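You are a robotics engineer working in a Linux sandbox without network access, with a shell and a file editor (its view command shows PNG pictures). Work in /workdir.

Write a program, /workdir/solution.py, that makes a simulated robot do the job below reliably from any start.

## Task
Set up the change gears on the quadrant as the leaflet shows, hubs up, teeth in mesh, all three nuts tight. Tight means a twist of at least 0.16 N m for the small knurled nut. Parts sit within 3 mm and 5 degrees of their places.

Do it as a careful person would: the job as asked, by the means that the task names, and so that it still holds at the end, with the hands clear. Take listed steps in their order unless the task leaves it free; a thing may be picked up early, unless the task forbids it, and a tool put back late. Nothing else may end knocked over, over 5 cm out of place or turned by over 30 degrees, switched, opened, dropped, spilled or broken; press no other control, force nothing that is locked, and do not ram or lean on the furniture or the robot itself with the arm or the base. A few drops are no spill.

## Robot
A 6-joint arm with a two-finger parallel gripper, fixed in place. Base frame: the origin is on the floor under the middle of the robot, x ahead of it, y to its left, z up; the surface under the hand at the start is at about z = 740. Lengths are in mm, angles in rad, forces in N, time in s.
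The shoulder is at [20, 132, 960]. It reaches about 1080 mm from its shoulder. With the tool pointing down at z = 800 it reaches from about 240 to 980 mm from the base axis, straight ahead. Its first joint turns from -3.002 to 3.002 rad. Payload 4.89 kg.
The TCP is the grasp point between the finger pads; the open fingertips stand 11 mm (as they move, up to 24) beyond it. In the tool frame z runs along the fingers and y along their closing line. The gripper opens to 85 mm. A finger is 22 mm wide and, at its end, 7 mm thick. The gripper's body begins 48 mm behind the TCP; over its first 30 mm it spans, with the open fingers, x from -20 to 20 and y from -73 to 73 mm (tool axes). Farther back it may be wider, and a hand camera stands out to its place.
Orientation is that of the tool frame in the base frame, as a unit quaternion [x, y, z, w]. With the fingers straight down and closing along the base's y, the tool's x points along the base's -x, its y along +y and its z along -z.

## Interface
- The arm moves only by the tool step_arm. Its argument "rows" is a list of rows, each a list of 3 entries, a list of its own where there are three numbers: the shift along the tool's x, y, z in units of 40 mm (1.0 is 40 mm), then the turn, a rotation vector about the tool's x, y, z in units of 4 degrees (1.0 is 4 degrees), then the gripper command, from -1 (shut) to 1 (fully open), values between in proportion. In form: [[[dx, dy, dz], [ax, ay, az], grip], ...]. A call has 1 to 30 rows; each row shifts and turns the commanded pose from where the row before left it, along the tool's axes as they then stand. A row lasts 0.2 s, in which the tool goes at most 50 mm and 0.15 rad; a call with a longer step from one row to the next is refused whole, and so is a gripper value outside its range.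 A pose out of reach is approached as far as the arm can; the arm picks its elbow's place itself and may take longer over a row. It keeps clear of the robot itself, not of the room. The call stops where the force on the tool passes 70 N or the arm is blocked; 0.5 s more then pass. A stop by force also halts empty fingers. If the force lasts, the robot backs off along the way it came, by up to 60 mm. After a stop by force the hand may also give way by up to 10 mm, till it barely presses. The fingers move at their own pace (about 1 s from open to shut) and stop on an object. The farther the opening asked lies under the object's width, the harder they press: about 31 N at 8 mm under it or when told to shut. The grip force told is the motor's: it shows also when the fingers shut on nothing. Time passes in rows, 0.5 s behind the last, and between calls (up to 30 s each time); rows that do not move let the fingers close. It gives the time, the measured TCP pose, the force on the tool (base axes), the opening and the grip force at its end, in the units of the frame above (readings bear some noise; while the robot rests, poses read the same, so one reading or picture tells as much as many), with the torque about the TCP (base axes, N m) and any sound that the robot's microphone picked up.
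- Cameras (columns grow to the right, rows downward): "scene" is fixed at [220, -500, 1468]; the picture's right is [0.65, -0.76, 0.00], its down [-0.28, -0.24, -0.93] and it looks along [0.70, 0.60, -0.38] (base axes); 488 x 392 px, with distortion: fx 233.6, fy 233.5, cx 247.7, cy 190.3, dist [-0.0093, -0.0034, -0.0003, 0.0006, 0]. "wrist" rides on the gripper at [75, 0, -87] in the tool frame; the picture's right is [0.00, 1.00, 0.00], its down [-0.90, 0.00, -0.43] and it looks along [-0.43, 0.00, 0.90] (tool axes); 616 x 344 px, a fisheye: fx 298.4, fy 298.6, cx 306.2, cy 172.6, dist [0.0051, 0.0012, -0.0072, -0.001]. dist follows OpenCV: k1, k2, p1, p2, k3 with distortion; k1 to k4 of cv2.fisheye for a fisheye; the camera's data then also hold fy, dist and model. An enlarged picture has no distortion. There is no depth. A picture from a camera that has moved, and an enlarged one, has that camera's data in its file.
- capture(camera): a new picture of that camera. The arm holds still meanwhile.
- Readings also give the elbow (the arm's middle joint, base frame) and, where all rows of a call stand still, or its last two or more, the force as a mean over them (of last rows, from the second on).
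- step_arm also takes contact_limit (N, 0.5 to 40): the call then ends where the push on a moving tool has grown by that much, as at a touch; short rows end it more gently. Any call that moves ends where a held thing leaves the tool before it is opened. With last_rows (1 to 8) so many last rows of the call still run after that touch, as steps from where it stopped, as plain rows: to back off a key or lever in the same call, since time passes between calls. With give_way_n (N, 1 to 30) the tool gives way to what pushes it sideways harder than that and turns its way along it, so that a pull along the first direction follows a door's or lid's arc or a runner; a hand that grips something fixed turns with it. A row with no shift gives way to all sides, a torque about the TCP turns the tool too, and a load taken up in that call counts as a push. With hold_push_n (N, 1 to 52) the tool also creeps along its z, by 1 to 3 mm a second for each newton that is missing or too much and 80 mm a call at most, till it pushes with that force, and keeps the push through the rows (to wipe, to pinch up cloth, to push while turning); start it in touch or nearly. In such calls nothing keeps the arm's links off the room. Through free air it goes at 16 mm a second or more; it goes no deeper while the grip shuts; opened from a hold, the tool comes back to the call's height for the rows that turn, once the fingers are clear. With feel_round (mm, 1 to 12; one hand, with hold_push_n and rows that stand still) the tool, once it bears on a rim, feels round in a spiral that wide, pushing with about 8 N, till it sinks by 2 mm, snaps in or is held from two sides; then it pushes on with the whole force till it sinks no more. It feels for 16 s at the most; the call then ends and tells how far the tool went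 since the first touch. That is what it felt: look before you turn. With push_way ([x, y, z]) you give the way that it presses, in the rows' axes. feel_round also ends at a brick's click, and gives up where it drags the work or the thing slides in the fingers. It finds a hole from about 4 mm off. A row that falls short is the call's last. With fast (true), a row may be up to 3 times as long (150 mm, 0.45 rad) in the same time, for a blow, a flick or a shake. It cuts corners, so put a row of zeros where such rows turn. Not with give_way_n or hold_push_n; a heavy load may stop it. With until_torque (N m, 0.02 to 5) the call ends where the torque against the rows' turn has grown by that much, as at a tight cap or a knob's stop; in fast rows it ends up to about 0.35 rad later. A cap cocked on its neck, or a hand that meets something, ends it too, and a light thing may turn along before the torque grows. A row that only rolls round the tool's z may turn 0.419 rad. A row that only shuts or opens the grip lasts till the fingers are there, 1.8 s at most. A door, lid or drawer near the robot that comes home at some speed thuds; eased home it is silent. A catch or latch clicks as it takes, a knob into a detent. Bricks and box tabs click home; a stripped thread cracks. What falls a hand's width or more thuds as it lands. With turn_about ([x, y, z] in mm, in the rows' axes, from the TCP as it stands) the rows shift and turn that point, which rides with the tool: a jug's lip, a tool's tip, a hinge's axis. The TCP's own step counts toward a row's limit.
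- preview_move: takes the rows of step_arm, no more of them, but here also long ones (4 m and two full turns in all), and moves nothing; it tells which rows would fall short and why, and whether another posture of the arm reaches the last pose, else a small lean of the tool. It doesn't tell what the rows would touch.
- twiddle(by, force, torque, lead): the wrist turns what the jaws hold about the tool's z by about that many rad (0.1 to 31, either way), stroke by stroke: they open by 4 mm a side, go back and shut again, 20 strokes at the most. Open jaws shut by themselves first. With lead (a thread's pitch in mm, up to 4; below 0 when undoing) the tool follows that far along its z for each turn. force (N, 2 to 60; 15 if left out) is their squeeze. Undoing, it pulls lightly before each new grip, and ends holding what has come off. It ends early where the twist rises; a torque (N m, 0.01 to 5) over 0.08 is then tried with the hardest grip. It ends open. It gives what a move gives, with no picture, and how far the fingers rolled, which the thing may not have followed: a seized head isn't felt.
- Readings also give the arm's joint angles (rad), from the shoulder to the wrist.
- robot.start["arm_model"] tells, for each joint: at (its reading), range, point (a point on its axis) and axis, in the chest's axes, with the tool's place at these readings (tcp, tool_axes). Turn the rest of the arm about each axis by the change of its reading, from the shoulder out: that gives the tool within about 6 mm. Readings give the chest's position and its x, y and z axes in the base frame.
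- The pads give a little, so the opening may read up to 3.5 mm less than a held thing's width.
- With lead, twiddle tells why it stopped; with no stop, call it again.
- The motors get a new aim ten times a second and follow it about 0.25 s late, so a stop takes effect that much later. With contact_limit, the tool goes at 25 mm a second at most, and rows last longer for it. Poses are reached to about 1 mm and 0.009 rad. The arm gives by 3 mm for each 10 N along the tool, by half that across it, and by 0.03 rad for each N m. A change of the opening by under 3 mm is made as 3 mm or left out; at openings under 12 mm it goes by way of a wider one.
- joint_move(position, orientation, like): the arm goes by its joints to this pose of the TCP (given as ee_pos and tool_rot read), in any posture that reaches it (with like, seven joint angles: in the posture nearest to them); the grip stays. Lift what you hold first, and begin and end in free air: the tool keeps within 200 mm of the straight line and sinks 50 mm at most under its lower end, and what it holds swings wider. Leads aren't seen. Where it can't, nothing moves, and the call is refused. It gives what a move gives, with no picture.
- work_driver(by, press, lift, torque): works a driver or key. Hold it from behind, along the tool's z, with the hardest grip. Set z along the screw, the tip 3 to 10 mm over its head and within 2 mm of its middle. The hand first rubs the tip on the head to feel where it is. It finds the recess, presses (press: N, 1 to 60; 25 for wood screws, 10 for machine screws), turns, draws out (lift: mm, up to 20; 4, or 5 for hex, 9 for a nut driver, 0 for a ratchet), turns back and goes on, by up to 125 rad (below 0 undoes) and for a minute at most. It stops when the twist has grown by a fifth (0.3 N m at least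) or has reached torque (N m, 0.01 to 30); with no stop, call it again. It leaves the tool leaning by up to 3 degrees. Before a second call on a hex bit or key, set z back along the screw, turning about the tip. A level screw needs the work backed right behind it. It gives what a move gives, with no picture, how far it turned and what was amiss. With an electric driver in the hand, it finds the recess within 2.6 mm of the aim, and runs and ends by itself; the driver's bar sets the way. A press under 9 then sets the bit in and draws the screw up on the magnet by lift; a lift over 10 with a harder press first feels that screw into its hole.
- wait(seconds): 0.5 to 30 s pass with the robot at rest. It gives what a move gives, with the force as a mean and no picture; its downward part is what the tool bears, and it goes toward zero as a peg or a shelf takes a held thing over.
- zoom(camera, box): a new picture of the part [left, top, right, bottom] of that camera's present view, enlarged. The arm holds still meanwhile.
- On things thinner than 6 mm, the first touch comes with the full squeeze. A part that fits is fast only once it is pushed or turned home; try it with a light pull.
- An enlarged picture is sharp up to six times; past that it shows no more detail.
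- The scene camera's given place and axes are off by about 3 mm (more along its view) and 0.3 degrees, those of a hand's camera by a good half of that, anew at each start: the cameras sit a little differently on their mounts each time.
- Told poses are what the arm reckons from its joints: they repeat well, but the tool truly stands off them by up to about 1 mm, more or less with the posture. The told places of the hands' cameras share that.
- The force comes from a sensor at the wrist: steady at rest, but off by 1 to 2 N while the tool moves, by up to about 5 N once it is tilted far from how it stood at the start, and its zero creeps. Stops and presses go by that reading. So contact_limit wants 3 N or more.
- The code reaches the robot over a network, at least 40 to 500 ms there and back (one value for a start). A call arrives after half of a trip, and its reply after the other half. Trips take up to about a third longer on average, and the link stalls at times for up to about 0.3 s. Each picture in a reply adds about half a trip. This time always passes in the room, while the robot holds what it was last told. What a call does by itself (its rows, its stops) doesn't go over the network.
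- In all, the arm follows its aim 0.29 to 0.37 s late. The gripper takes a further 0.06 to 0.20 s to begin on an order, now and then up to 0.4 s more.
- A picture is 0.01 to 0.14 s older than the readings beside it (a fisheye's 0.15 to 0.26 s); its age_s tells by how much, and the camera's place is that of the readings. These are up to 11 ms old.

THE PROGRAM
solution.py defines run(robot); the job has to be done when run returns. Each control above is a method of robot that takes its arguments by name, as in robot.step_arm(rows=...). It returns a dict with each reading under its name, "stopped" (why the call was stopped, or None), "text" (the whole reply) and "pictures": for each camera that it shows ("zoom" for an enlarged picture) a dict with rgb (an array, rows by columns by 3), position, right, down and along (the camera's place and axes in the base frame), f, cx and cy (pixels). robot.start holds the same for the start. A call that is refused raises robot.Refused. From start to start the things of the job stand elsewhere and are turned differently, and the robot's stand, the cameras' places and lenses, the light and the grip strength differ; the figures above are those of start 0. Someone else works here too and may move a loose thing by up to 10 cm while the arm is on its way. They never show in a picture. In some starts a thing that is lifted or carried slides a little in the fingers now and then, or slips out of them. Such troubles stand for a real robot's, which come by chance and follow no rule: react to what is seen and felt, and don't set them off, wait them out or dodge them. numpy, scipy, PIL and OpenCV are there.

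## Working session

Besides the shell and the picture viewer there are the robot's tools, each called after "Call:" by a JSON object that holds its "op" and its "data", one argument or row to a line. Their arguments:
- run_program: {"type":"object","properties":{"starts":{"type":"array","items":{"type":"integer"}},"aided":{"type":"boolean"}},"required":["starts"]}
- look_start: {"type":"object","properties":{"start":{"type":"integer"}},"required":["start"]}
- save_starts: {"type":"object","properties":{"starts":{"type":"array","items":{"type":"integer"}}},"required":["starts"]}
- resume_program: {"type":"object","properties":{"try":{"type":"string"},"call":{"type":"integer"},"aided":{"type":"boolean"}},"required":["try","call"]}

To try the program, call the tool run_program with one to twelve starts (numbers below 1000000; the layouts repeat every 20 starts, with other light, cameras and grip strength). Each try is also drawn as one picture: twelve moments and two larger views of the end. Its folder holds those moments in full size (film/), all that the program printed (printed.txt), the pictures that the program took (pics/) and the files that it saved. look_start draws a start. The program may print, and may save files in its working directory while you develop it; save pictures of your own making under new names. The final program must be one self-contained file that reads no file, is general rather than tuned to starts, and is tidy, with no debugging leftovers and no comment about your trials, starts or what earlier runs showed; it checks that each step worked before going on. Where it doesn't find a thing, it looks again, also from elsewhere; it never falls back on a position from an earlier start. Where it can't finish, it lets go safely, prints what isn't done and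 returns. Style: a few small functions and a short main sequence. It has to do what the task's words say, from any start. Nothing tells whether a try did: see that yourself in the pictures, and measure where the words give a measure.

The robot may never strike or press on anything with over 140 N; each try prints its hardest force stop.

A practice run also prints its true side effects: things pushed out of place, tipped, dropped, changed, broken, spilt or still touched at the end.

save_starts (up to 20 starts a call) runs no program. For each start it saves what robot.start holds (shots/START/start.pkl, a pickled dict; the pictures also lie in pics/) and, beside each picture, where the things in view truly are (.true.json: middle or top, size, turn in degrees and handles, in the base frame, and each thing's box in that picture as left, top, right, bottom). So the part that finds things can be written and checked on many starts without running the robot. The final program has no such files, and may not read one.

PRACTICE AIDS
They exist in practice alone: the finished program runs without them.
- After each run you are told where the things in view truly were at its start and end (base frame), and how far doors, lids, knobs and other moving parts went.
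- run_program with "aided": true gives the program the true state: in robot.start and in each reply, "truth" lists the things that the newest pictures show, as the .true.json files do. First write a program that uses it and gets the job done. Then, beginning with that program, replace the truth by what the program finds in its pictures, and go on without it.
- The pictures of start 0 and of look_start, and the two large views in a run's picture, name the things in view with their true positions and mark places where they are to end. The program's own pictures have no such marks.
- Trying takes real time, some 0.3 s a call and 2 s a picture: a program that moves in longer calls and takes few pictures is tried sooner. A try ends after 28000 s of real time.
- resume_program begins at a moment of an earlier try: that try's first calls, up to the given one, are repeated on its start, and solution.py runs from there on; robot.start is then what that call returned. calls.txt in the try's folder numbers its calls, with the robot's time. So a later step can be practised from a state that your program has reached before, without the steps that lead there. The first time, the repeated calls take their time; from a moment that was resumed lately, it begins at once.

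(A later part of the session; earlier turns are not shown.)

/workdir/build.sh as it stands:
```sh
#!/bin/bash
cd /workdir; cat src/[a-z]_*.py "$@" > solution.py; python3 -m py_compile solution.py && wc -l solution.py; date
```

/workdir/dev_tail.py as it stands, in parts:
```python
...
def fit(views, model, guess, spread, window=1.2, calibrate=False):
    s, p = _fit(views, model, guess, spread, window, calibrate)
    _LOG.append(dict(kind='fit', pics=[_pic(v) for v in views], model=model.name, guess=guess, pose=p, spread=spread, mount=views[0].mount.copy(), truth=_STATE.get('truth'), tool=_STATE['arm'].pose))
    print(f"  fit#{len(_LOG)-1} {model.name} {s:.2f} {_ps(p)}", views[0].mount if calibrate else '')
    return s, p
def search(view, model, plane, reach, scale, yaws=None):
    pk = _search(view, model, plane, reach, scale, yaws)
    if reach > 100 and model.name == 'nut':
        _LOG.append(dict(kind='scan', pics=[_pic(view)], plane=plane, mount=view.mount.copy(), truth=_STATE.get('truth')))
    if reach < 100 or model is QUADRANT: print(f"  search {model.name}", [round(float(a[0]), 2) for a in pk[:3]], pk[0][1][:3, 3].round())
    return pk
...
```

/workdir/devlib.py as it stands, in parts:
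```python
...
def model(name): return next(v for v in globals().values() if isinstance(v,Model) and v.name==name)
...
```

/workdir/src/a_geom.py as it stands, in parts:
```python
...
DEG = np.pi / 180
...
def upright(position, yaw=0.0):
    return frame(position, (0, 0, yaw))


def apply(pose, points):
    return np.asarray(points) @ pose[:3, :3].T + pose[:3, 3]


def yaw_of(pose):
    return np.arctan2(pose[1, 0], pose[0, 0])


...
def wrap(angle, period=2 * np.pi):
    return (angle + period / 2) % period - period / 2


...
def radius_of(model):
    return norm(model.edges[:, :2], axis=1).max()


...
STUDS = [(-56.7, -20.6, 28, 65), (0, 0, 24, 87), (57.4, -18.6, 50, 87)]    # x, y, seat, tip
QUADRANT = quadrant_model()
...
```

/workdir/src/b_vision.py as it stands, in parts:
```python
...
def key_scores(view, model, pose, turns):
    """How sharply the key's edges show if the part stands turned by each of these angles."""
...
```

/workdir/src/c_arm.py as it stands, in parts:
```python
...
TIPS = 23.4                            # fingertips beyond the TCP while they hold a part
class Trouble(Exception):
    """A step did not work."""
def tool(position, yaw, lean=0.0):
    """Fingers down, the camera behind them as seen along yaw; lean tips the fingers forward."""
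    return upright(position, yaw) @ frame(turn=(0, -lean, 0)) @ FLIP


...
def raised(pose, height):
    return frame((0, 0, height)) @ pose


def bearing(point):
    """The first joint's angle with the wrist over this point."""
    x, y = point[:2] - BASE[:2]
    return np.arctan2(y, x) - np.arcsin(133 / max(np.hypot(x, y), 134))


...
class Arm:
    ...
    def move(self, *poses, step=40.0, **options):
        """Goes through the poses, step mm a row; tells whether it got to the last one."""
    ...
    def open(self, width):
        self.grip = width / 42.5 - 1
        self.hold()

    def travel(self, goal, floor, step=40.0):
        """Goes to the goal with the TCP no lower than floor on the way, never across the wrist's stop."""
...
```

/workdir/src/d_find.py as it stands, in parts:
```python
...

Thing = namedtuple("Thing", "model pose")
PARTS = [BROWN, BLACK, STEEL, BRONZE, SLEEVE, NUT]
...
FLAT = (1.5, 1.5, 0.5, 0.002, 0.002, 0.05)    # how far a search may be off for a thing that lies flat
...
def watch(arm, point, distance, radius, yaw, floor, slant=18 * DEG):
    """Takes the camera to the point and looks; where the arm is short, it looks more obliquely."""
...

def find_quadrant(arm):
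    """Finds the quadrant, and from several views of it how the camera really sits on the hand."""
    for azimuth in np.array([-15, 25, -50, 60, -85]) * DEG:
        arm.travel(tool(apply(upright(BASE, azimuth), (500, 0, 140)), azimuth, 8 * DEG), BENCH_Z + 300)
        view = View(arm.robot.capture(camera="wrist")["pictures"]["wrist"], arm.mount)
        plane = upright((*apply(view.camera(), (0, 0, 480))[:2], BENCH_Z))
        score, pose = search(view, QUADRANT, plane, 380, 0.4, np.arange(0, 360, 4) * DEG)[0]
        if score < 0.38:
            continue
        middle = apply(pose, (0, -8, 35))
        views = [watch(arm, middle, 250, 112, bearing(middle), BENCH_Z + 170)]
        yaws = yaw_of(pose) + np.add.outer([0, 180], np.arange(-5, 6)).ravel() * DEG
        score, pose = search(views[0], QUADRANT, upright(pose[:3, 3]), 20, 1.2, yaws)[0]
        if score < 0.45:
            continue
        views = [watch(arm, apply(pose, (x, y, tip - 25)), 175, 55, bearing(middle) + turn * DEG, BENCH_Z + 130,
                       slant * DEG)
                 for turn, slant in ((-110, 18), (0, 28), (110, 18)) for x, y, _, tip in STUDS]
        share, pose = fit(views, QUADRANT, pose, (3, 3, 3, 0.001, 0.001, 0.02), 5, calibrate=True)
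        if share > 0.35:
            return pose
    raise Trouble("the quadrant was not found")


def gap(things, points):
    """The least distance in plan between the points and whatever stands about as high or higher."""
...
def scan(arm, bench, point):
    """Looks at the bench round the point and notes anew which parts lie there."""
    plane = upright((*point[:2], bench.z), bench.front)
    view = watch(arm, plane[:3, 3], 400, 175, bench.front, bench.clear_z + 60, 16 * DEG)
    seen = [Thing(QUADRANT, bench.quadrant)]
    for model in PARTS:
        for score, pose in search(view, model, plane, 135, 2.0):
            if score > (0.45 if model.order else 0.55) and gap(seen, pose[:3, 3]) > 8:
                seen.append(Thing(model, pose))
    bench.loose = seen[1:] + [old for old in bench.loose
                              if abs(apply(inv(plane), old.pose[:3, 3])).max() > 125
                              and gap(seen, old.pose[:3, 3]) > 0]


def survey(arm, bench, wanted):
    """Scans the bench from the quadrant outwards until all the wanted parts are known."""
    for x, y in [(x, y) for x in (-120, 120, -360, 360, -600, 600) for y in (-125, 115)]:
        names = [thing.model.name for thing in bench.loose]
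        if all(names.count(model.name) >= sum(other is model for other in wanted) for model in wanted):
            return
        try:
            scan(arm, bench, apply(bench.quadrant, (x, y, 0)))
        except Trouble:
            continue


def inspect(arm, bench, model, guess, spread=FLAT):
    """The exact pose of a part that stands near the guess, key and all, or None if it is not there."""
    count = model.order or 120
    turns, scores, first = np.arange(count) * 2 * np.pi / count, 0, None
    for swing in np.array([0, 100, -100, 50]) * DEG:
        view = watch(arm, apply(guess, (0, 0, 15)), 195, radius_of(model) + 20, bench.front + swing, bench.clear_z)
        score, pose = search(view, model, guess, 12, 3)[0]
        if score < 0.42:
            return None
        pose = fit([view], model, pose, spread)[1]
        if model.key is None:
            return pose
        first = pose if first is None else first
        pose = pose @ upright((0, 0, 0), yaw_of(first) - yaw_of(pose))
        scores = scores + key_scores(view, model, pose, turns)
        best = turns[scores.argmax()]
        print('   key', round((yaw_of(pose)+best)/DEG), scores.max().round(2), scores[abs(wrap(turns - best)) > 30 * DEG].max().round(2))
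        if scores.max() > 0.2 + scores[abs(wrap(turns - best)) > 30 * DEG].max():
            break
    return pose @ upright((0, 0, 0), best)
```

View /workdir/v/a.png

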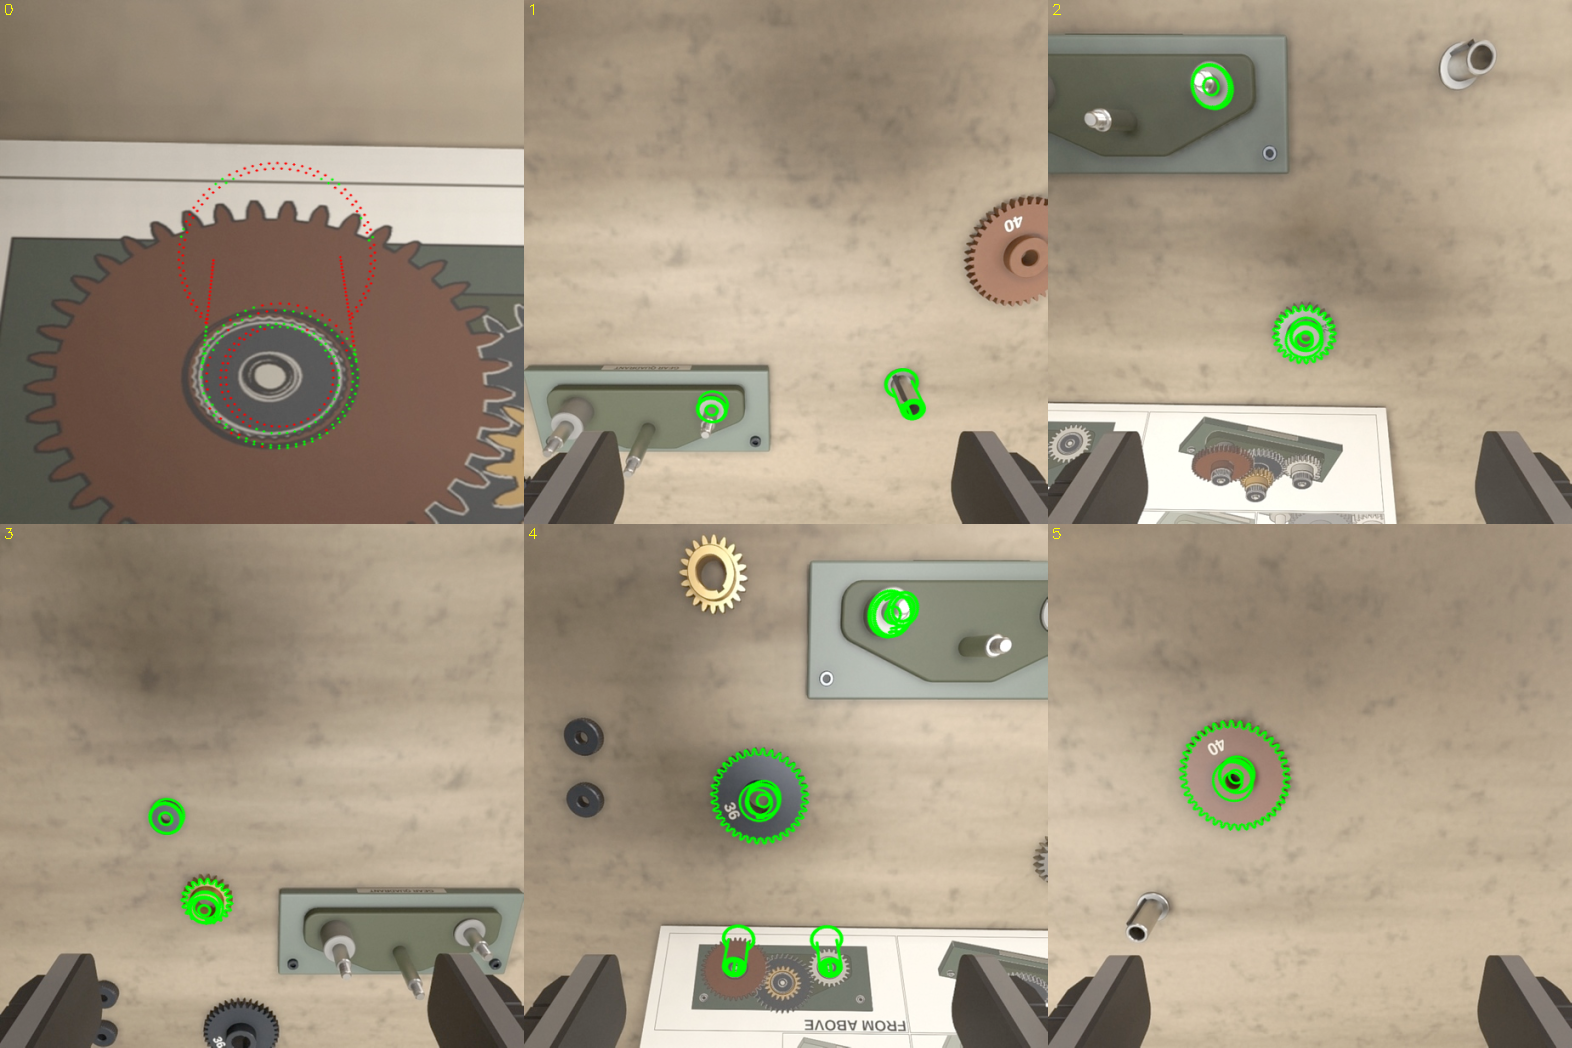

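```bash
cd /workdir; python3 - <<'EOF'
s=open('src/d_find.py').read()
s=s.replace('Thing = namedtuple("Thing", "model pose")','Thing = namedtuple("Thing", "model pose score", defaults=[1.0])')
s=s.replace('''        if share > 0.35:
            return pose
''','''        if share > 0.35:
            pose = raised(pose, touch(arm, apply(pose, (0, 0, STUDS[1][3]))) - STUDS[1][3] - pose[2, 3])
            return fit(views, QUADRANT, pose, (2, 2, 0.1, 0.001, 0.001, 0.01), 3, calibrate=True)[1]
''')
s=s.replace('''def find_quadrant(''','''def touch(arm, point):
    """Feels the height of a small top with the shut fingers."""
    pose = tool(point + (0, 0, TIPS), bearing(point))
    arm.open(3)
    arm.travel(raised(pose, 8), pose[2, 3] + 30)
    if arm.move(raised(pose, -8), step=1, contact_limit=3):
        raise Trouble("the middle stud was not felt")
    height = arm.pose[2, 3] - TIPS
    arm.move(raised(pose, 40))
    arm.open(85)
    return height


def find_quadrant(''')
a=s.index("    seen = [Thing(QUADRANT, bench.quadrant)]"); b=s.index("def survey(")
s=s[:a]+'''    found = [old for old in bench.loose if abs(apply(inv(plane), old.pose[:3, 3])).max() > 125]
    found += [Thing(model, pose, score) for model in PARTS for score, pose in search(view, model, plane, 135, 2.0)
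              if score > (0.45 if model.order else 0.55)]
    bench.loose = []
    for thing in sorted(found, key=lambda thing: (not thing.model.order, -thing.score)):
        if gap([Thing(QUADRANT, bench.quadrant), *bench.loose], thing.pose[:3, 3]) > 8:
            bench.loose.append(thing)


'''+s[b:]
a=s.index("def inspect(")
s=s[:a]+'''def inspect(arm, bench, model, guess, spread=FLAT):
    """The exact pose of a part that stands near the guess, key and all, or None if it is not there.

    It must show at one place from two sides, which a printed picture does not.
    """
    views, pose = [], guess
    for swing in (70 * DEG, 0):
        views.append(watch(arm, apply(pose, (0, 0, 15)), 195, radius_of(model) + 20,
                           bench.front + swing, bench.clear_z))
        score, pose = search(views[-1], model, pose, 3 if swing == 0 else 12, 3)[0]
        if score < 0.42:
            return None
    pose = fit(views, model, pose, spread)[1]
    if model.key is None:
        return pose
    turns = np.linspace(0, 2 * np.pi, model.order or 120, endpoint=False)
    for swing in (-110 * DEG, 130 * DEG, None):
        scores = sum(key_scores(view, model, pose, turns) for view in views)
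        best = turns[scores.argmax()]
        print('   key', round((yaw_of(pose)+best)/DEG), scores.max().round(2), scores[abs(wrap(turns - best)) > 30 * DEG].max().round(2))
        if swing is None or scores.max() > 0.25 + scores[abs(wrap(turns - best)) > 30 * DEG].max():
            return pose @ upright((0, 0, 0), best)
        views.append(watch(arm, apply(pose, (0, 0, 15)), 195, 35, bench.front + swing, bench.clear_z))
'''
open('src/d_find.py','w').write(s)
EOF
./build.sh exp2.py dev_tail.py
```

```text
660 solution.py
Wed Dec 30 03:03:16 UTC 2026
```

Call:
{"op": "run_program", "data": {
  "starts": [40],
  "aided": true
}}

```text
start 40: the program crashed; ended at 336 s after 135 calls; force stops 0; side effects: none; picture: runs/008_start40/film.png
truly, at the start (base frame, mm): keyed sleeve middle [557.0, 531.0, 764.0], turned -141.0 degrees; bright steel gear middle [748.0, 425.0, 751.0], turned -160.0 degrees; black keyed gear middle [697.0, 169.0, 751.0], turned 24.0 degrees; bronze keyed gear middle [548.0, 142.0, 751.0], turned 32.0 degrees; brown fibre gear middle [441.0, 611.0, 751.0], turned -63.0 degrees; small knurled nut middle [474.0, 113.0, 746.0], turned -73.0 degrees; small knurled nut middle [699.0, 31.0, 746.0], turned -20.0 degrees; small knurled nut middle [651.0, 39.0, 746.0], turned 99.0 degrees
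truly, at the end (base frame, mm): keyed sleeve middle [590.0, 310.0, 788.0], turned -179.0 degrees; bright steel gear middle [569.0, 367.0, 779.0], turned -156.0 degrees; black keyed gear middle [590.0, 310.0, 779.0], turned -178.0 degrees; bronze keyed gear middle [590.0, 310.0, 801.0], turned -178.0 degrees; brown fibre gear middle [434.0, 693.0, 751.0], turned -63.0 degrees; small knurled nut middle [474.0, 113.0, 746.0], turned -73.0 degrees; small knurled nut middle [699.0, 31.0, 746.0], turned -20.0 degrees; small knurled nut middle [651.0, 39.0, 746.0], turned 99.0 degrees

   key 32 1.99 0.65
 [113] t287.6 step_arm {'contact_limit': 6} p[547.6, 142.3, 776.3] F[0.7, 0.3, 0.0] M[-0.03, 0.11, 0.02] w44.4 g0.0 
 [114] t289.4 step_arm {} p[547.5, 142.8, 776.3] F[1.0, -0.4, 0.2] M[0.01, 0.15, 0.02] w29.9 g36.3 mean force: [0.72, 0.01, 0.19]
 [115] t291.5 step_arm {} p[548.0, 142.9, 821.7] F[0.5, 0.0, -1.5] M[-0.01, 0.08, 0.0] w29.9 g36.3 mean force: [0.39, 0.07, -1.42]
 [116] t297.6 step_arm {} p[589.2, 310.2, 874.2] F[0.4, -0.8, -1.4] M[0.1, 0.05, 0.0] w29.9 g36.2 mean force: [0.31, -0.83, -1.37]
  search bronze gear [0.62] [587. 311. 839.]
  fit#20 bronze gear 0.71 [587.3  311.31 839.05] yaw -178.4 tilt 0.3 
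   moved in hand [ 1.04 -1.05  0.15] [ 0.09  0.62 -0.01] in tool [-2.07 -0.06 35.16]
 [118] t299.7 step_arm {} p[591.0, 308.9, 865.4] F[0.7, -0.1, -1.4] M[0.01, 0.1, 0.01] w29.9 g35.9 mean force: [0.69, 0.02, -1.47]
 [119] t303.4 step_arm {'contact_limit': 8} p[591.1, 309.5, 839.2] F[4.4, 0.8, -0.2] M[-0.07, -0.03, 0.01] w29.9 g35.5 
   height [ 0.15 -0.47 63.56]
 [120] t304.5 step_arm {'contact_limit': 8} p[591.4, 309.5, 837.5] F[1.0, 0.6, -1.3] M[-0.04, -0.09, 0.02] w29.9 g36.1 
   height [ 0.11 -0.3  61.87]
 [121] t306.9 step_arm {'contact_limit': 8} p[591.4, 309.6, 826.2] F[1.6, 1.7, 6.3] M[0.03, -0.01, 0.02] w29.9 g35.9 
   height [-0.01 -0.07 50.56]
  search bronze gear [0.77] [589. 311. 790.]
  search bronze gear [0.73] [590. 310. 790.]
  fit#21 bronze gear 0.82 [589.06 310.57 791.63] yaw -178.3 tilt 0.1 
   key -178 2.0 0.5
   seated [ 0.15 -0.44 51.14] 0.051912577917141454
===== brown gear
  search brown gear [0.84] [441. 612. 740.]
  search brown gear [0.77] [441. 612. 740.]
  fit#22 brown gear 0.80 [440.66 612.23 741.11] yaw 0.4 tilt 0.0 
 [134] t333.6 step_arm {'contact_limit': 6} p[439.6, 610.8, 776.9] F[0.2, 0.1, -0.4] M[0.0, 0.03, 0.03] w44.0 g0.1 
 [135] t335.7 step_arm {} p[439.6, 610.9, 776.9] F[0.2, -0.2, -0.2] M[0.03, 0.03, 0.03] w0.0 g25.8 mean force: [0.12, -0.03, -0.32]
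cpu 61
Traceback (most recent call last):
  File "solution.py", line 659, in run
    try: _run(_Spy(robot))
         ~~~~^^^^^^^^^^^^^
  File "solution.py", line 591, in run
    held = pick(arm, bench, t, grip)
  File "solution.py", line 556, in pick
    raise Trouble("the grip missed")
<run_path>.Trouble: the grip missed
```

```bash
cd /workdir; d=$(ls -d runs/* | tail -1); echo $d; cut -c1-200 $d/printed.txt | grep -v "step_arm {} " | head -75
```

```text
runs/008_start40
  search quadrant [0.36, 0.29, 0.28] [1013.   85.  740.]
  search quadrant [0.63, 0.33, 0.33] [589. 308. 740.]
  search quadrant [0.73] [589. 312. 740.]
  fit#0 quadrant 0.47 [589.48 310.7  738.29] yaw -90.0 tilt 0.0 [-0.77 -1.03 -2.74 -3.81  0.78  2.01  0.15]
 [27] t76.5 step_arm {'contact_limit': 3} p[589.5, 310.7, 850.9] F[0.6, -0.5, 0.2] M[0.08, 0.06, 0.02] w2.9 g0.1 stopped in row 8: TOUCH
  fit#1 quadrant 0.47 [589.47 310.69 740.5 ] yaw -90.0 tilt 0.1 [-0.77 -0.16 -4.78 -4.18  0.77  2.07  0.45]
steel gear [749. 426. 740.]
bronze gear [549. 143. 740.]
brown gear [441. 612. 740.]
black gear [697. 169. 740.]
nut [651.  39. 740.]
nut [699.  32. 740.]
nut [474. 113. 740.]
sleeve [557. 532. 740.]
===== sleeve
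  search sleeve [0.88, 0.16, 0.09] [557. 532. 740.]
  search sleeve [0.83] [557. 532. 740.]
  fit#10 sleeve 0.74 [556.38 531.41 741.44] yaw 0.0 tilt 0.1 
   key 219 1.54 0.66
 [52] t156.1 step_arm {'contact_limit': 6} p[556.6, 532.4, 788.5] F[0.3, -0.5, -0.2] M[0.08, 0.04, 0.03] w32.3 g0.1 
  search sleeve [0.74] [589. 313. 839.]
  fit#11 sleeve 0.77 [588.95 313.15 839.08] yaw 179.5 tilt 0.7 
   moved in hand [ 0.73 -1.57 -0.17] [-0.28  0.04  0.  ] in tool [ 1.65  0.51 47.34]
 [58] t171.8 step_arm {'contact_limit': 8} p[591.2, 310.2, 824.6] F[-1.0, -3.7, 0.8] M[-0.21, 0.06, 0.02] w18.0 g35.9 
   height [-0.28  0.06 36.77]
 [59] t172.9 step_arm {'contact_limit': 8} p[591.3, 310.3, 823.0] F[-0.8, -3.8, 0.7] M[-0.18, 0.06, 0.03] w18.0 g35.5 
   height [-0.48  0.16 35.17]
 [60] t175.4 step_arm {'contact_limit': 8} p[591.1, 310.2, 812.4] F[-0.1, -0.4, 0.3] M[-0.07, -0.02, 0.02] w18.0 g35.6 stopped in row 8: TOUCH
   height [-0.29  0.06 24.57]
  search sleeve [0.71, 0.05] [590. 311. 764.]
  search sleeve [0.69] [590. 311. 764.]
  fit#12 sleeve 0.70 [589.68 311.07 764.45] yaw 179.3 tilt 0.0 
   key 179 1.45 1.08
   seated [-0.37  0.19 23.95] -0.04280817176985693
===== steel gear
  search steel gear [0.61] [748. 427. 740.]
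  search steel gear [0.6] [748. 426. 740.]
  fit#13 steel gear 0.77 [748.   426.41 741.01] yaw 4.8 tilt 0.1 
 [73] t201.1 step_arm {'contact_limit': 6} p[748.5, 427.4, 777.3] F[0.2, 0.1, -0.2] M[-0.03, 0.02, 0.02] w44.0 g0.1 
  search steel gear [0.61] [570. 371. 817.]
  fit#14 steel gear 0.74 [569.84 370.71 817.05] yaw 6.0 tilt 0.5 
   moved in hand [ 0.28  1.69 -0.27] [0.04 0.06 0.61] in tool [ 0.11  0.28 36.57]
 [79] t214.0 step_arm {'contact_limit': 8} p[570.0, 367.4, 826.9] F[-0.3, -1.3, -0.9] M[-0.2, 0.0, 0.01] w29.7 g35.7 stopped in row 13: TOUCH
   height [-57.41 -19.81  49.87]
  search steel gear [0.82] [569. 367. 768.]
  search steel gear [0.69] [570. 368. 768.]
  fit#15 steel gear 0.83 [569.01 367.34 769.51] yaw 9.5 tilt 0.0 
   seated [-56.65 -20.46  29.04] 4.453003610213931
===== black gear
  search black gear [0.59] [697. 170. 740.]
  search black gear [0.66] [697. 170. 740.]
  fit#16 black gear 0.76 [696.64 169.92 741.32] yaw 4.3 tilt 0.1 
   key 24 1.88 0.42
 [92] t239.5 step_arm {'contact_limit': 6} p[696.6, 170.8, 775.2] F[-0.3, 0.3, 0.0] M[-0.05, -0.03, 0.03] w44.4 g0.1 
  search black gear [0.65] [588. 311. 839.]
  fit#17 black gear 0.75 [587.46 310.69 838.64] yaw 179.1 tilt 0.4 
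   moved in hand [ 1.87  0.08 -0.17] [-0.1  -0.21 -0.07] in tool [-1.61 -0.34 34.06]
 [98] t257.6 step_arm {'contact_limit': 8} p[590.6, 309.9, 813.3] F[0.2, -0.1, -2.9] M[-0.01, -0.01, 0.02] w29.7 g35.9 
   height [-0.28 -0.33 38.75]
 [99] t259.1 step_arm {'contact_limit': 8} p[590.5, 309.9, 813.2] F[0.8, 0.2, -3.3] M[-0.03, 0.12, 0.02] w29.7 g35.7 
   height [-0.16 -0.21 38.64]
 [100] t261.6 step_arm {'contact_limit': 8} p[590.5, 310.1, 803.4] F[0.9, -0.1, -3.1] M[-0.02, 0.06, 0.03] w29.7 g35.7 stopped in row 8: TOUCH
   height [-0.3  -0.22 28.83]
  search black gear [0.76] [589. 311. 768.]
  search black gear [0.74] [589. 311. 768.]
  fit#18 black gear 0.77 [589.27 311.06 769.16] yaw -178.3 tilt 0.0 
   key -178 1.9 1.43
   seated [-0.36 -0.22 28.67] -360.1073832586198
===== bronze gear
  search bronze gear [0.78] [548. 143. 740.]
  search bronze gear [0.84] [548. 143. 740.]
  fit#19 bronze gear 0.86 [547.91 143.1  740.98] yaw 13.6 tilt 0.1 
   key 32 1.99 0.65
 [113] t287.6 step_arm {'contact_limit': 6} p[547.6, 142.3, 776.3] F[0.7, 0.3, 0.0] M[-0.03, 0.11, 0.02] w44.4 g0.0 
  search bronze gear [0.62] [587. 311. 839.]
```

```bash
cd /workdir && ls && cat build.sh && wc -l src/*.py exp2.py dev_tail.py devlib.py && cat src/a_geom.py src/b_vision.py
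```

```text
__pycache__
base.py
build.sh
dev_survey.py
dev_tail.py
devlib.py
exp1.py
exp2.py
geo.py
mont.py
pfit.py
pics
qfit.pkl
qfit.py
runs
shots
solution.py
src
start0
t1.py
tri.py
v
#!/bin/bash
cd /workdir; cat src/[a-z]_*.py "$@" > solution.py; python3 -m py_compile solution.py && wc -l solution.py; date
  109 src/a_geom.py
  165 src/b_vision.py
   96 src/c_arm.py
  131 src/d_find.py
   76 src/e_hand.py
   42 exp2.py
   41 dev_tail.py
   26 devlib.py
  686 total
"""Sets up the change gears on the quadrant: sleeve, four gears, three nuts.

Every thing is found by matching a model of its edges to wrist-camera pictures.
Poses are 4x4 matrices; a thing's origin is the middle of its underside.
"""
from collections import namedtuple

import cv2
import numpy as np
from numpy.linalg import inv, norm
from scipy.signal import fftconvolve
from scipy.spatial.transform import Rotation

DEG = np.pi / 180


# ---------------------------------------------------------------- geometry

def frame(position=(0, 0, 0), turn=(0, 0, 0)):
    pose = np.eye(4)
    pose[:3, :3] = Rotation.from_rotvec(turn).as_matrix()
    pose[:3, 3] = position
    return pose


def upright(position, yaw=0.0):
    return frame(position, (0, 0, yaw))


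def apply(pose, points):
    return np.asarray(points) @ pose[:3, :3].T + pose[:3, 3]


def yaw_of(pose):
    return np.arctan2(pose[1, 0], pose[0, 0])


def tilt_of(pose):
    return np.arccos(np.clip(pose[2, 2], -1, 1))


def wrap(angle, period=2 * np.pi):
    return (angle + period / 2) % period - period / 2


# ---------------------------------------------------------------- models

# edges and key: rows of point and tangent; solids: upright cylinders (x, y, radius, bottom, top);
# order: how often the edges repeat in a turn (0: round); grip: width and height of the fingertips.
Model = namedtuple("Model", "name edges key solids order grip")


def path(corners, z, step=1.5):
    rows = []
    corners = np.array([(*corner, z)[:3] for corner in corners], float)
    for a, b in zip(corners, corners[1:]):
        count = max(1, round(norm(b - a) / step))
        rows += [(*(a + (b - a) * (k + 0.5) / count), *(b - a) / norm(b - a)) for k in range(count)]
    return np.array(rows)


def ring(radius, z, x=0.0, y=0.0):
    a = np.linspace(0, 2 * np.pi, int(20 + 4 * radius), endpoint=False)
    return np.c_[x + radius * np.cos(a), y + radius * np.sin(a), z + 0 * a, -np.sin(a), np.cos(a), 0 * a]


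def rings(*circles):
    return np.vstack([ring(*circle) for circle in circles])


def radius_of(model):
    return norm(model.edges[:, :2], axis=1).max()


def gear_model(name, teeth, keyed):
    pitch = 2 * np.pi / teeth
    flank = [(teeth + rise, half / (teeth + rise)) for rise, half in TOOTH]
    tooth = [(r, -a) for r, a in flank] + flank[::-1] + [(flank[0][0], pitch - flank[0][1])]
    rim = [path([(r * np.cos(a + k * pitch), r * np.sin(a + k * pitch)) for r, a in tooth], FACE, 3)
           for k in range(teeth)]
    edges = np.vstack([*rim, rings((14.6, HUB), (9.8 if keyed else 6.8, HUB))])
    key = path([(9.7, -2.35), (12.1, -2.35), (12.1, 2.35), (9.7, 2.35)], HUB, 0.4) if keyed else None
    return Model(name, edges, key, [(0, 0, 15, FACE, HUB - 0.5), (0, 0, teeth + 2, 0, FACE - 0.5)], teeth, (30, FACE + 2))


def quadrant_model():
    plate = path([(-105, -50), (105, -50), (105, 34), (-105, 34), (-105, -50)], 11.7, 3)
    edges, solids = [plate], []
    for x, y, seat, tip in STUDS:
        edges.append(ring(3, tip, x, y))
        solids += [(x, y, 6, seat, tip - 15), (x, y, 4, tip - 15, tip - 1)]
        if x:
            edges.append(ring(13, seat - 0.4, x, y))
            solids.append((x, y, 13, 24, seat - 0.5))
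    return Model("quadrant", np.vstack(edges), None, solids, 1, None)


FACE, HUB = 10.0, 22.0
TOOTH = [(-2.6, 1.55), (-1.0, 1.5), (0.5, 1.15), (2.0, 0.47)]    # over the pitch circle, half width
STUDS = [(-56.7, -20.6, 28, 65), (0, 0, 24, 87), (57.4, -18.6, 50, 87)]    # x, y, seat, tip
QUADRANT = quadrant_model()
STEEL = gear_model("steel gear", 24, False)
BLACK = gear_model("black gear", 36, True)
BRONZE = gear_model("bronze gear", 20, True)
BROWN = gear_model("brown gear", 40, False)
SLEEVE = Model("sleeve", rings((8.4, 48), (6.8, 48), (9, 47.4), (6.2, 47.4), (13.4, 4), (14, 3.4)),
               np.vstack([path([(9, y, 44), (11.5, y, 42), (11.5, y, 20)], 0, 0.8) for y in (-2, 2)]),
               [(0, 0, 9, 4, 47.3), (0, 0, 14, 0, 3.3)], 0, (18, 22))
NUT = Model("nut", rings((12, 12), (5, 12), (12.9, 11), (12.9, 1)), None, [(0, 0, 12.9, 1.1, 10.9)], 0, (26, 2.5))


# ---------------------------------------------------------------- vision

class View:
    """A wrist-camera picture. mount: the camera's shift (mm), turn (mrad) and focal error (1/1000)."""

    def __init__(self, picture, mount):
        self.picture, self.mount = picture, mount
        self.told = frame(picture["position"])
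        self.told[:3, :3] = np.c_[picture["right"], picture["down"], picture["along"]]
        self.image = cv2.GaussianBlur(np.log(np.float32(picture["rgb"]) + 12), (0, 0), 0.8)

    def camera(self):
        return self.told @ frame(self.mount[:3], self.mount[3:6] / 1000)

    def pixels(self, pose, points):
        return project(self.picture, apply(inv(self.camera()) @ pose, points), 1 + self.mount[6] / 1000)

    def scale(self, pose):
        return self.picture["f"] / norm(self.told[:3, 3] - pose[:3, 3])

    def sample(self, pixels):
        return cv2.remap(self.image, np.float32(pixels), None, cv2.INTER_LINEAR, borderValue=[np.nan] * 3)


def project(lens, points, stretch=1.0):
    flat = points[..., :2] / np.maximum(points[..., 2:], 1e-3)
    if lens.get("model") == "fisheye":
        radius = norm(flat, axis=-1, keepdims=True) + 1e-9
        angle = np.arctan(radius)
        flat = flat / radius * angle * np.polyval([*lens["dist"][::-1], 1], angle ** 2)
    return flat * stretch * [lens["f"], lens.get("fy", lens["f"])] + [lens["cx"], lens["cy"]]


def visible(edges, solids, eye):
    """The edge points that no solid hides from the eye."""
    points, rays = edges[:, :3], eye - edges[:, :3]
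    seen = np.ones(len(edges), bool)
    for x, y, radius, bottom, top in solids:
        enter, leave = np.sort(np.clip(([[bottom], [top]] - points[:, 2]) / rays[:, 2], 0, 1), axis=0)
        start = points[:, :2] - (x, y)
        nearest = np.clip(-(start * rays[:, :2]).sum(1) / ((rays[:, :2] ** 2).sum(1) + 1e-9), enter, leave)
        seen &= (norm(start + nearest[:, None] * rays[:, :2], axis=1) > radius - 0.15) | (leave <= enter)
    return edges[seen]


def outline(model, eye):
    """The model's edges as seen from the eye, with the sides of its tall solids."""
    edges = [model.edges]
    for x, y, radius, bottom, top in model.solids:
        away = np.hypot(eye[0] - x, eye[1] - y)
        if top - bottom > 15 and away > 3 * radius:
            for side in (-1, 1):
                a = np.arctan2(eye[1] - y, eye[0] - x) + side * np.arccos(radius / away)
                foot = (x + radius * np.cos(a), y + radius * np.sin(a))
                edges.append(path([(*foot, bottom + 2), (*foot, top - 1)], 0))
    return visible(np.vstack(edges), model.solids, eye)


def directions(image):
    """Edge direction at each pixel as a complex number of twice its angle and a length below 1."""
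    field = ((cv2.Sobel(image, -1, 1, 0) + 1j * cv2.Sobel(image, -1, 0, 1)) ** 2).sum(2)
    field = np.nan_to_num(field)
    return field / (abs(field) + 6 * np.median(np.append(abs(field[field != 0]), 1)) + 1e-3)


def search(view, model, plane, reach, scale, yaws=None):
    """Slides the model over the plane, up to reach mm from its origin; gives peaks as (score, pose)."""
    margin = int(radius_of(model) * scale) + 2
    half = int(reach * scale) + margin
    grid = np.dstack(np.meshgrid(*[np.arange(-half, half + 1) / scale] * 2))
    fields = {z: directions(view.sample(view.pixels(plane, np.dstack([grid, np.full(grid.shape[:2], z)]))))
              for z in np.unique(model.edges[:, 2].round())}
    if yaws is None:
        yaws = np.arange(4) * np.pi / 2 / model.order if model.order else [0.0]
    maps = []
    for yaw in yaws:
        turn = upright((0, 0, 0), yaw)
        edges = visible(model.edges, model.solids, inv(plane @ turn)[:3] @ view.camera()[:, 3])
        cells = np.round(margin - apply(turn, edges[:, :3])[:, 1::-1] * scale).astype(int)
        weights = -((edges[:, 3] - 1j * edges[:, 4]) * np.exp(-1j * yaw)) ** 2 / len(edges)
        maps.append(0)
        for z, field in fields.items():
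            kernel, level = np.zeros((2 * margin + 1,) * 2, np.complex64), edges[:, 2].round() == z
            np.add.at(kernel, tuple(cells[level].T), weights[level])
            maps[-1] += fftconvolve(field, kernel, "valid").real
    best, which = np.max(maps, 0), np.argmax(maps, 0)
    rows, cols = np.nonzero(best == cv2.dilate(best, np.ones((margin, margin), np.uint8)))
    peaks = sorted(zip(-best[rows, cols], rows, cols))[:6]
    return [(-score, plane @ upright((*grid[i + margin, j + margin], 0), yaws[which[i, j]]))
            for score, i, j in peaks]


def probe(view, pose, edges, window):
    """Looks across each edge point for the strongest edge within window mm.

    Gives the pixels found, the normals in mm per pixel, and which points found a clear edge.
    """
    pixels = view.pixels(pose, edges[:, :3])
    along = view.pixels(pose, edges[:, :3] + 0.1 * edges[:, 3:]) - pixels
    across = along[:, ::-1] * (-1, 1) / (norm(along, axis=1, keepdims=True) + 1e-9)
    scale = view.scale(pose)
    steps = np.arange(-np.ceil(window * scale) - 2, np.ceil(window * scale) + 2.1, 0.5)
    profile = view.sample(pixels[:, None] + across[:, None] * steps[:, None])
    slope = np.nan_to_num(norm(profile[:, 4:] - profile[:, :-4], axis=2))
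    peak = np.clip(slope.argmax(1), 1, slope.shape[1] - 2)
    before, top, after = (slope[np.arange(len(peak)), peak + k] for k in (-1, 0, 1))
    shift = steps[peak + 2] + np.clip(0.25 * (before - after) / (before - 2 * top + after - 1e-9), -0.5, 0.5)
    clear = (top > 0.06) & (top >= before) & (top >= after)
    return pixels + across * shift[:, None], across / scale, clear


def solve(residuals, state, spread, weights):
    """One robust Gauss-Newton step; each unknown is expected within its spread of zero."""
    base = residuals(state * spread)
    slopes = np.array([residuals((state + 0.01 * step) * spread) - base for step in np.eye(len(state))]) * 100
    step = 0 * state
    for _ in range(10):
        weighted = slopes * weights / (0.02 + (base + step @ slopes) ** 2)
        step = -np.linalg.solve(weighted @ slopes.T + np.eye(len(state)), weighted @ base + state)
    return state + step


def fit(views, model, guess, spread, window=1.2, calibrate=False):
    """Refines a pose, and with calibrate the camera's mount; gives (share of edges found, pose).

    spread: how far the guess may be off, along and about its own axes (mm, rad).
    """
    mount, before = views[0].mount, views[0].mount.copy()
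    spread = np.r_[spread, np.array([2, 2, 2, 3, 3, 3, 3]) * calibrate]

    def posed(change):
        mount[:] = before + change[6:]
        return guess @ frame(change[:3], change[3:6])

    def residuals(change):
        pose = posed(change)
        return np.concatenate([((view.pixels(pose, edges[:, :3]) - pixels) * across).sum(1)
                               for view, edges, pixels, across, _ in found])

    state = np.zeros(13)
    for width in np.geomspace(window, 0.3, 8):
        pose, found = posed(state * spread), []
        for view in views:
            edges = outline(model, inv(pose)[:3] @ view.camera()[:, 3])
            found.append((view, edges, *probe(view, pose, edges, width)))
        clear = np.concatenate([entry[-1] for entry in found])
        state = solve(residuals, state, spread, clear * 60 * len(views) / len(clear))
    return np.mean(clear & (abs(residuals(state * spread)) < 0.3)), posed(state * spread)


def key_scores(view, model, pose, turns):
    """How sharply the key's edges show if the part stands turned by each of these angles."""
    scores = []
    for turn in turns:
        turned = pose @ upright((0, 0, 0), turn)
        edges = visible(model.key, model.solids, inv(turned)[:3] @ view.camera()[:, 3])
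        pixels = view.pixels(turned, edges[:, :3])
        along = view.pixels(turned, edges[:, :3] + 0.1 * edges[:, 3:]) - pixels
        across = along[:, ::-1] * (-1, 1) / (norm(along, axis=1, keepdims=True) + 1e-9)
        across *= 0.45 * view.scale(pose)
        sides = view.sample(np.stack([pixels - across, pixels + across])) if len(edges) else np.zeros((2, 1, 3))
        scores.append(np.nansum(np.tanh(norm(sides[1] - sides[0], axis=1) / 0.4)) / len(model.key))
    return np.array(scores)
```

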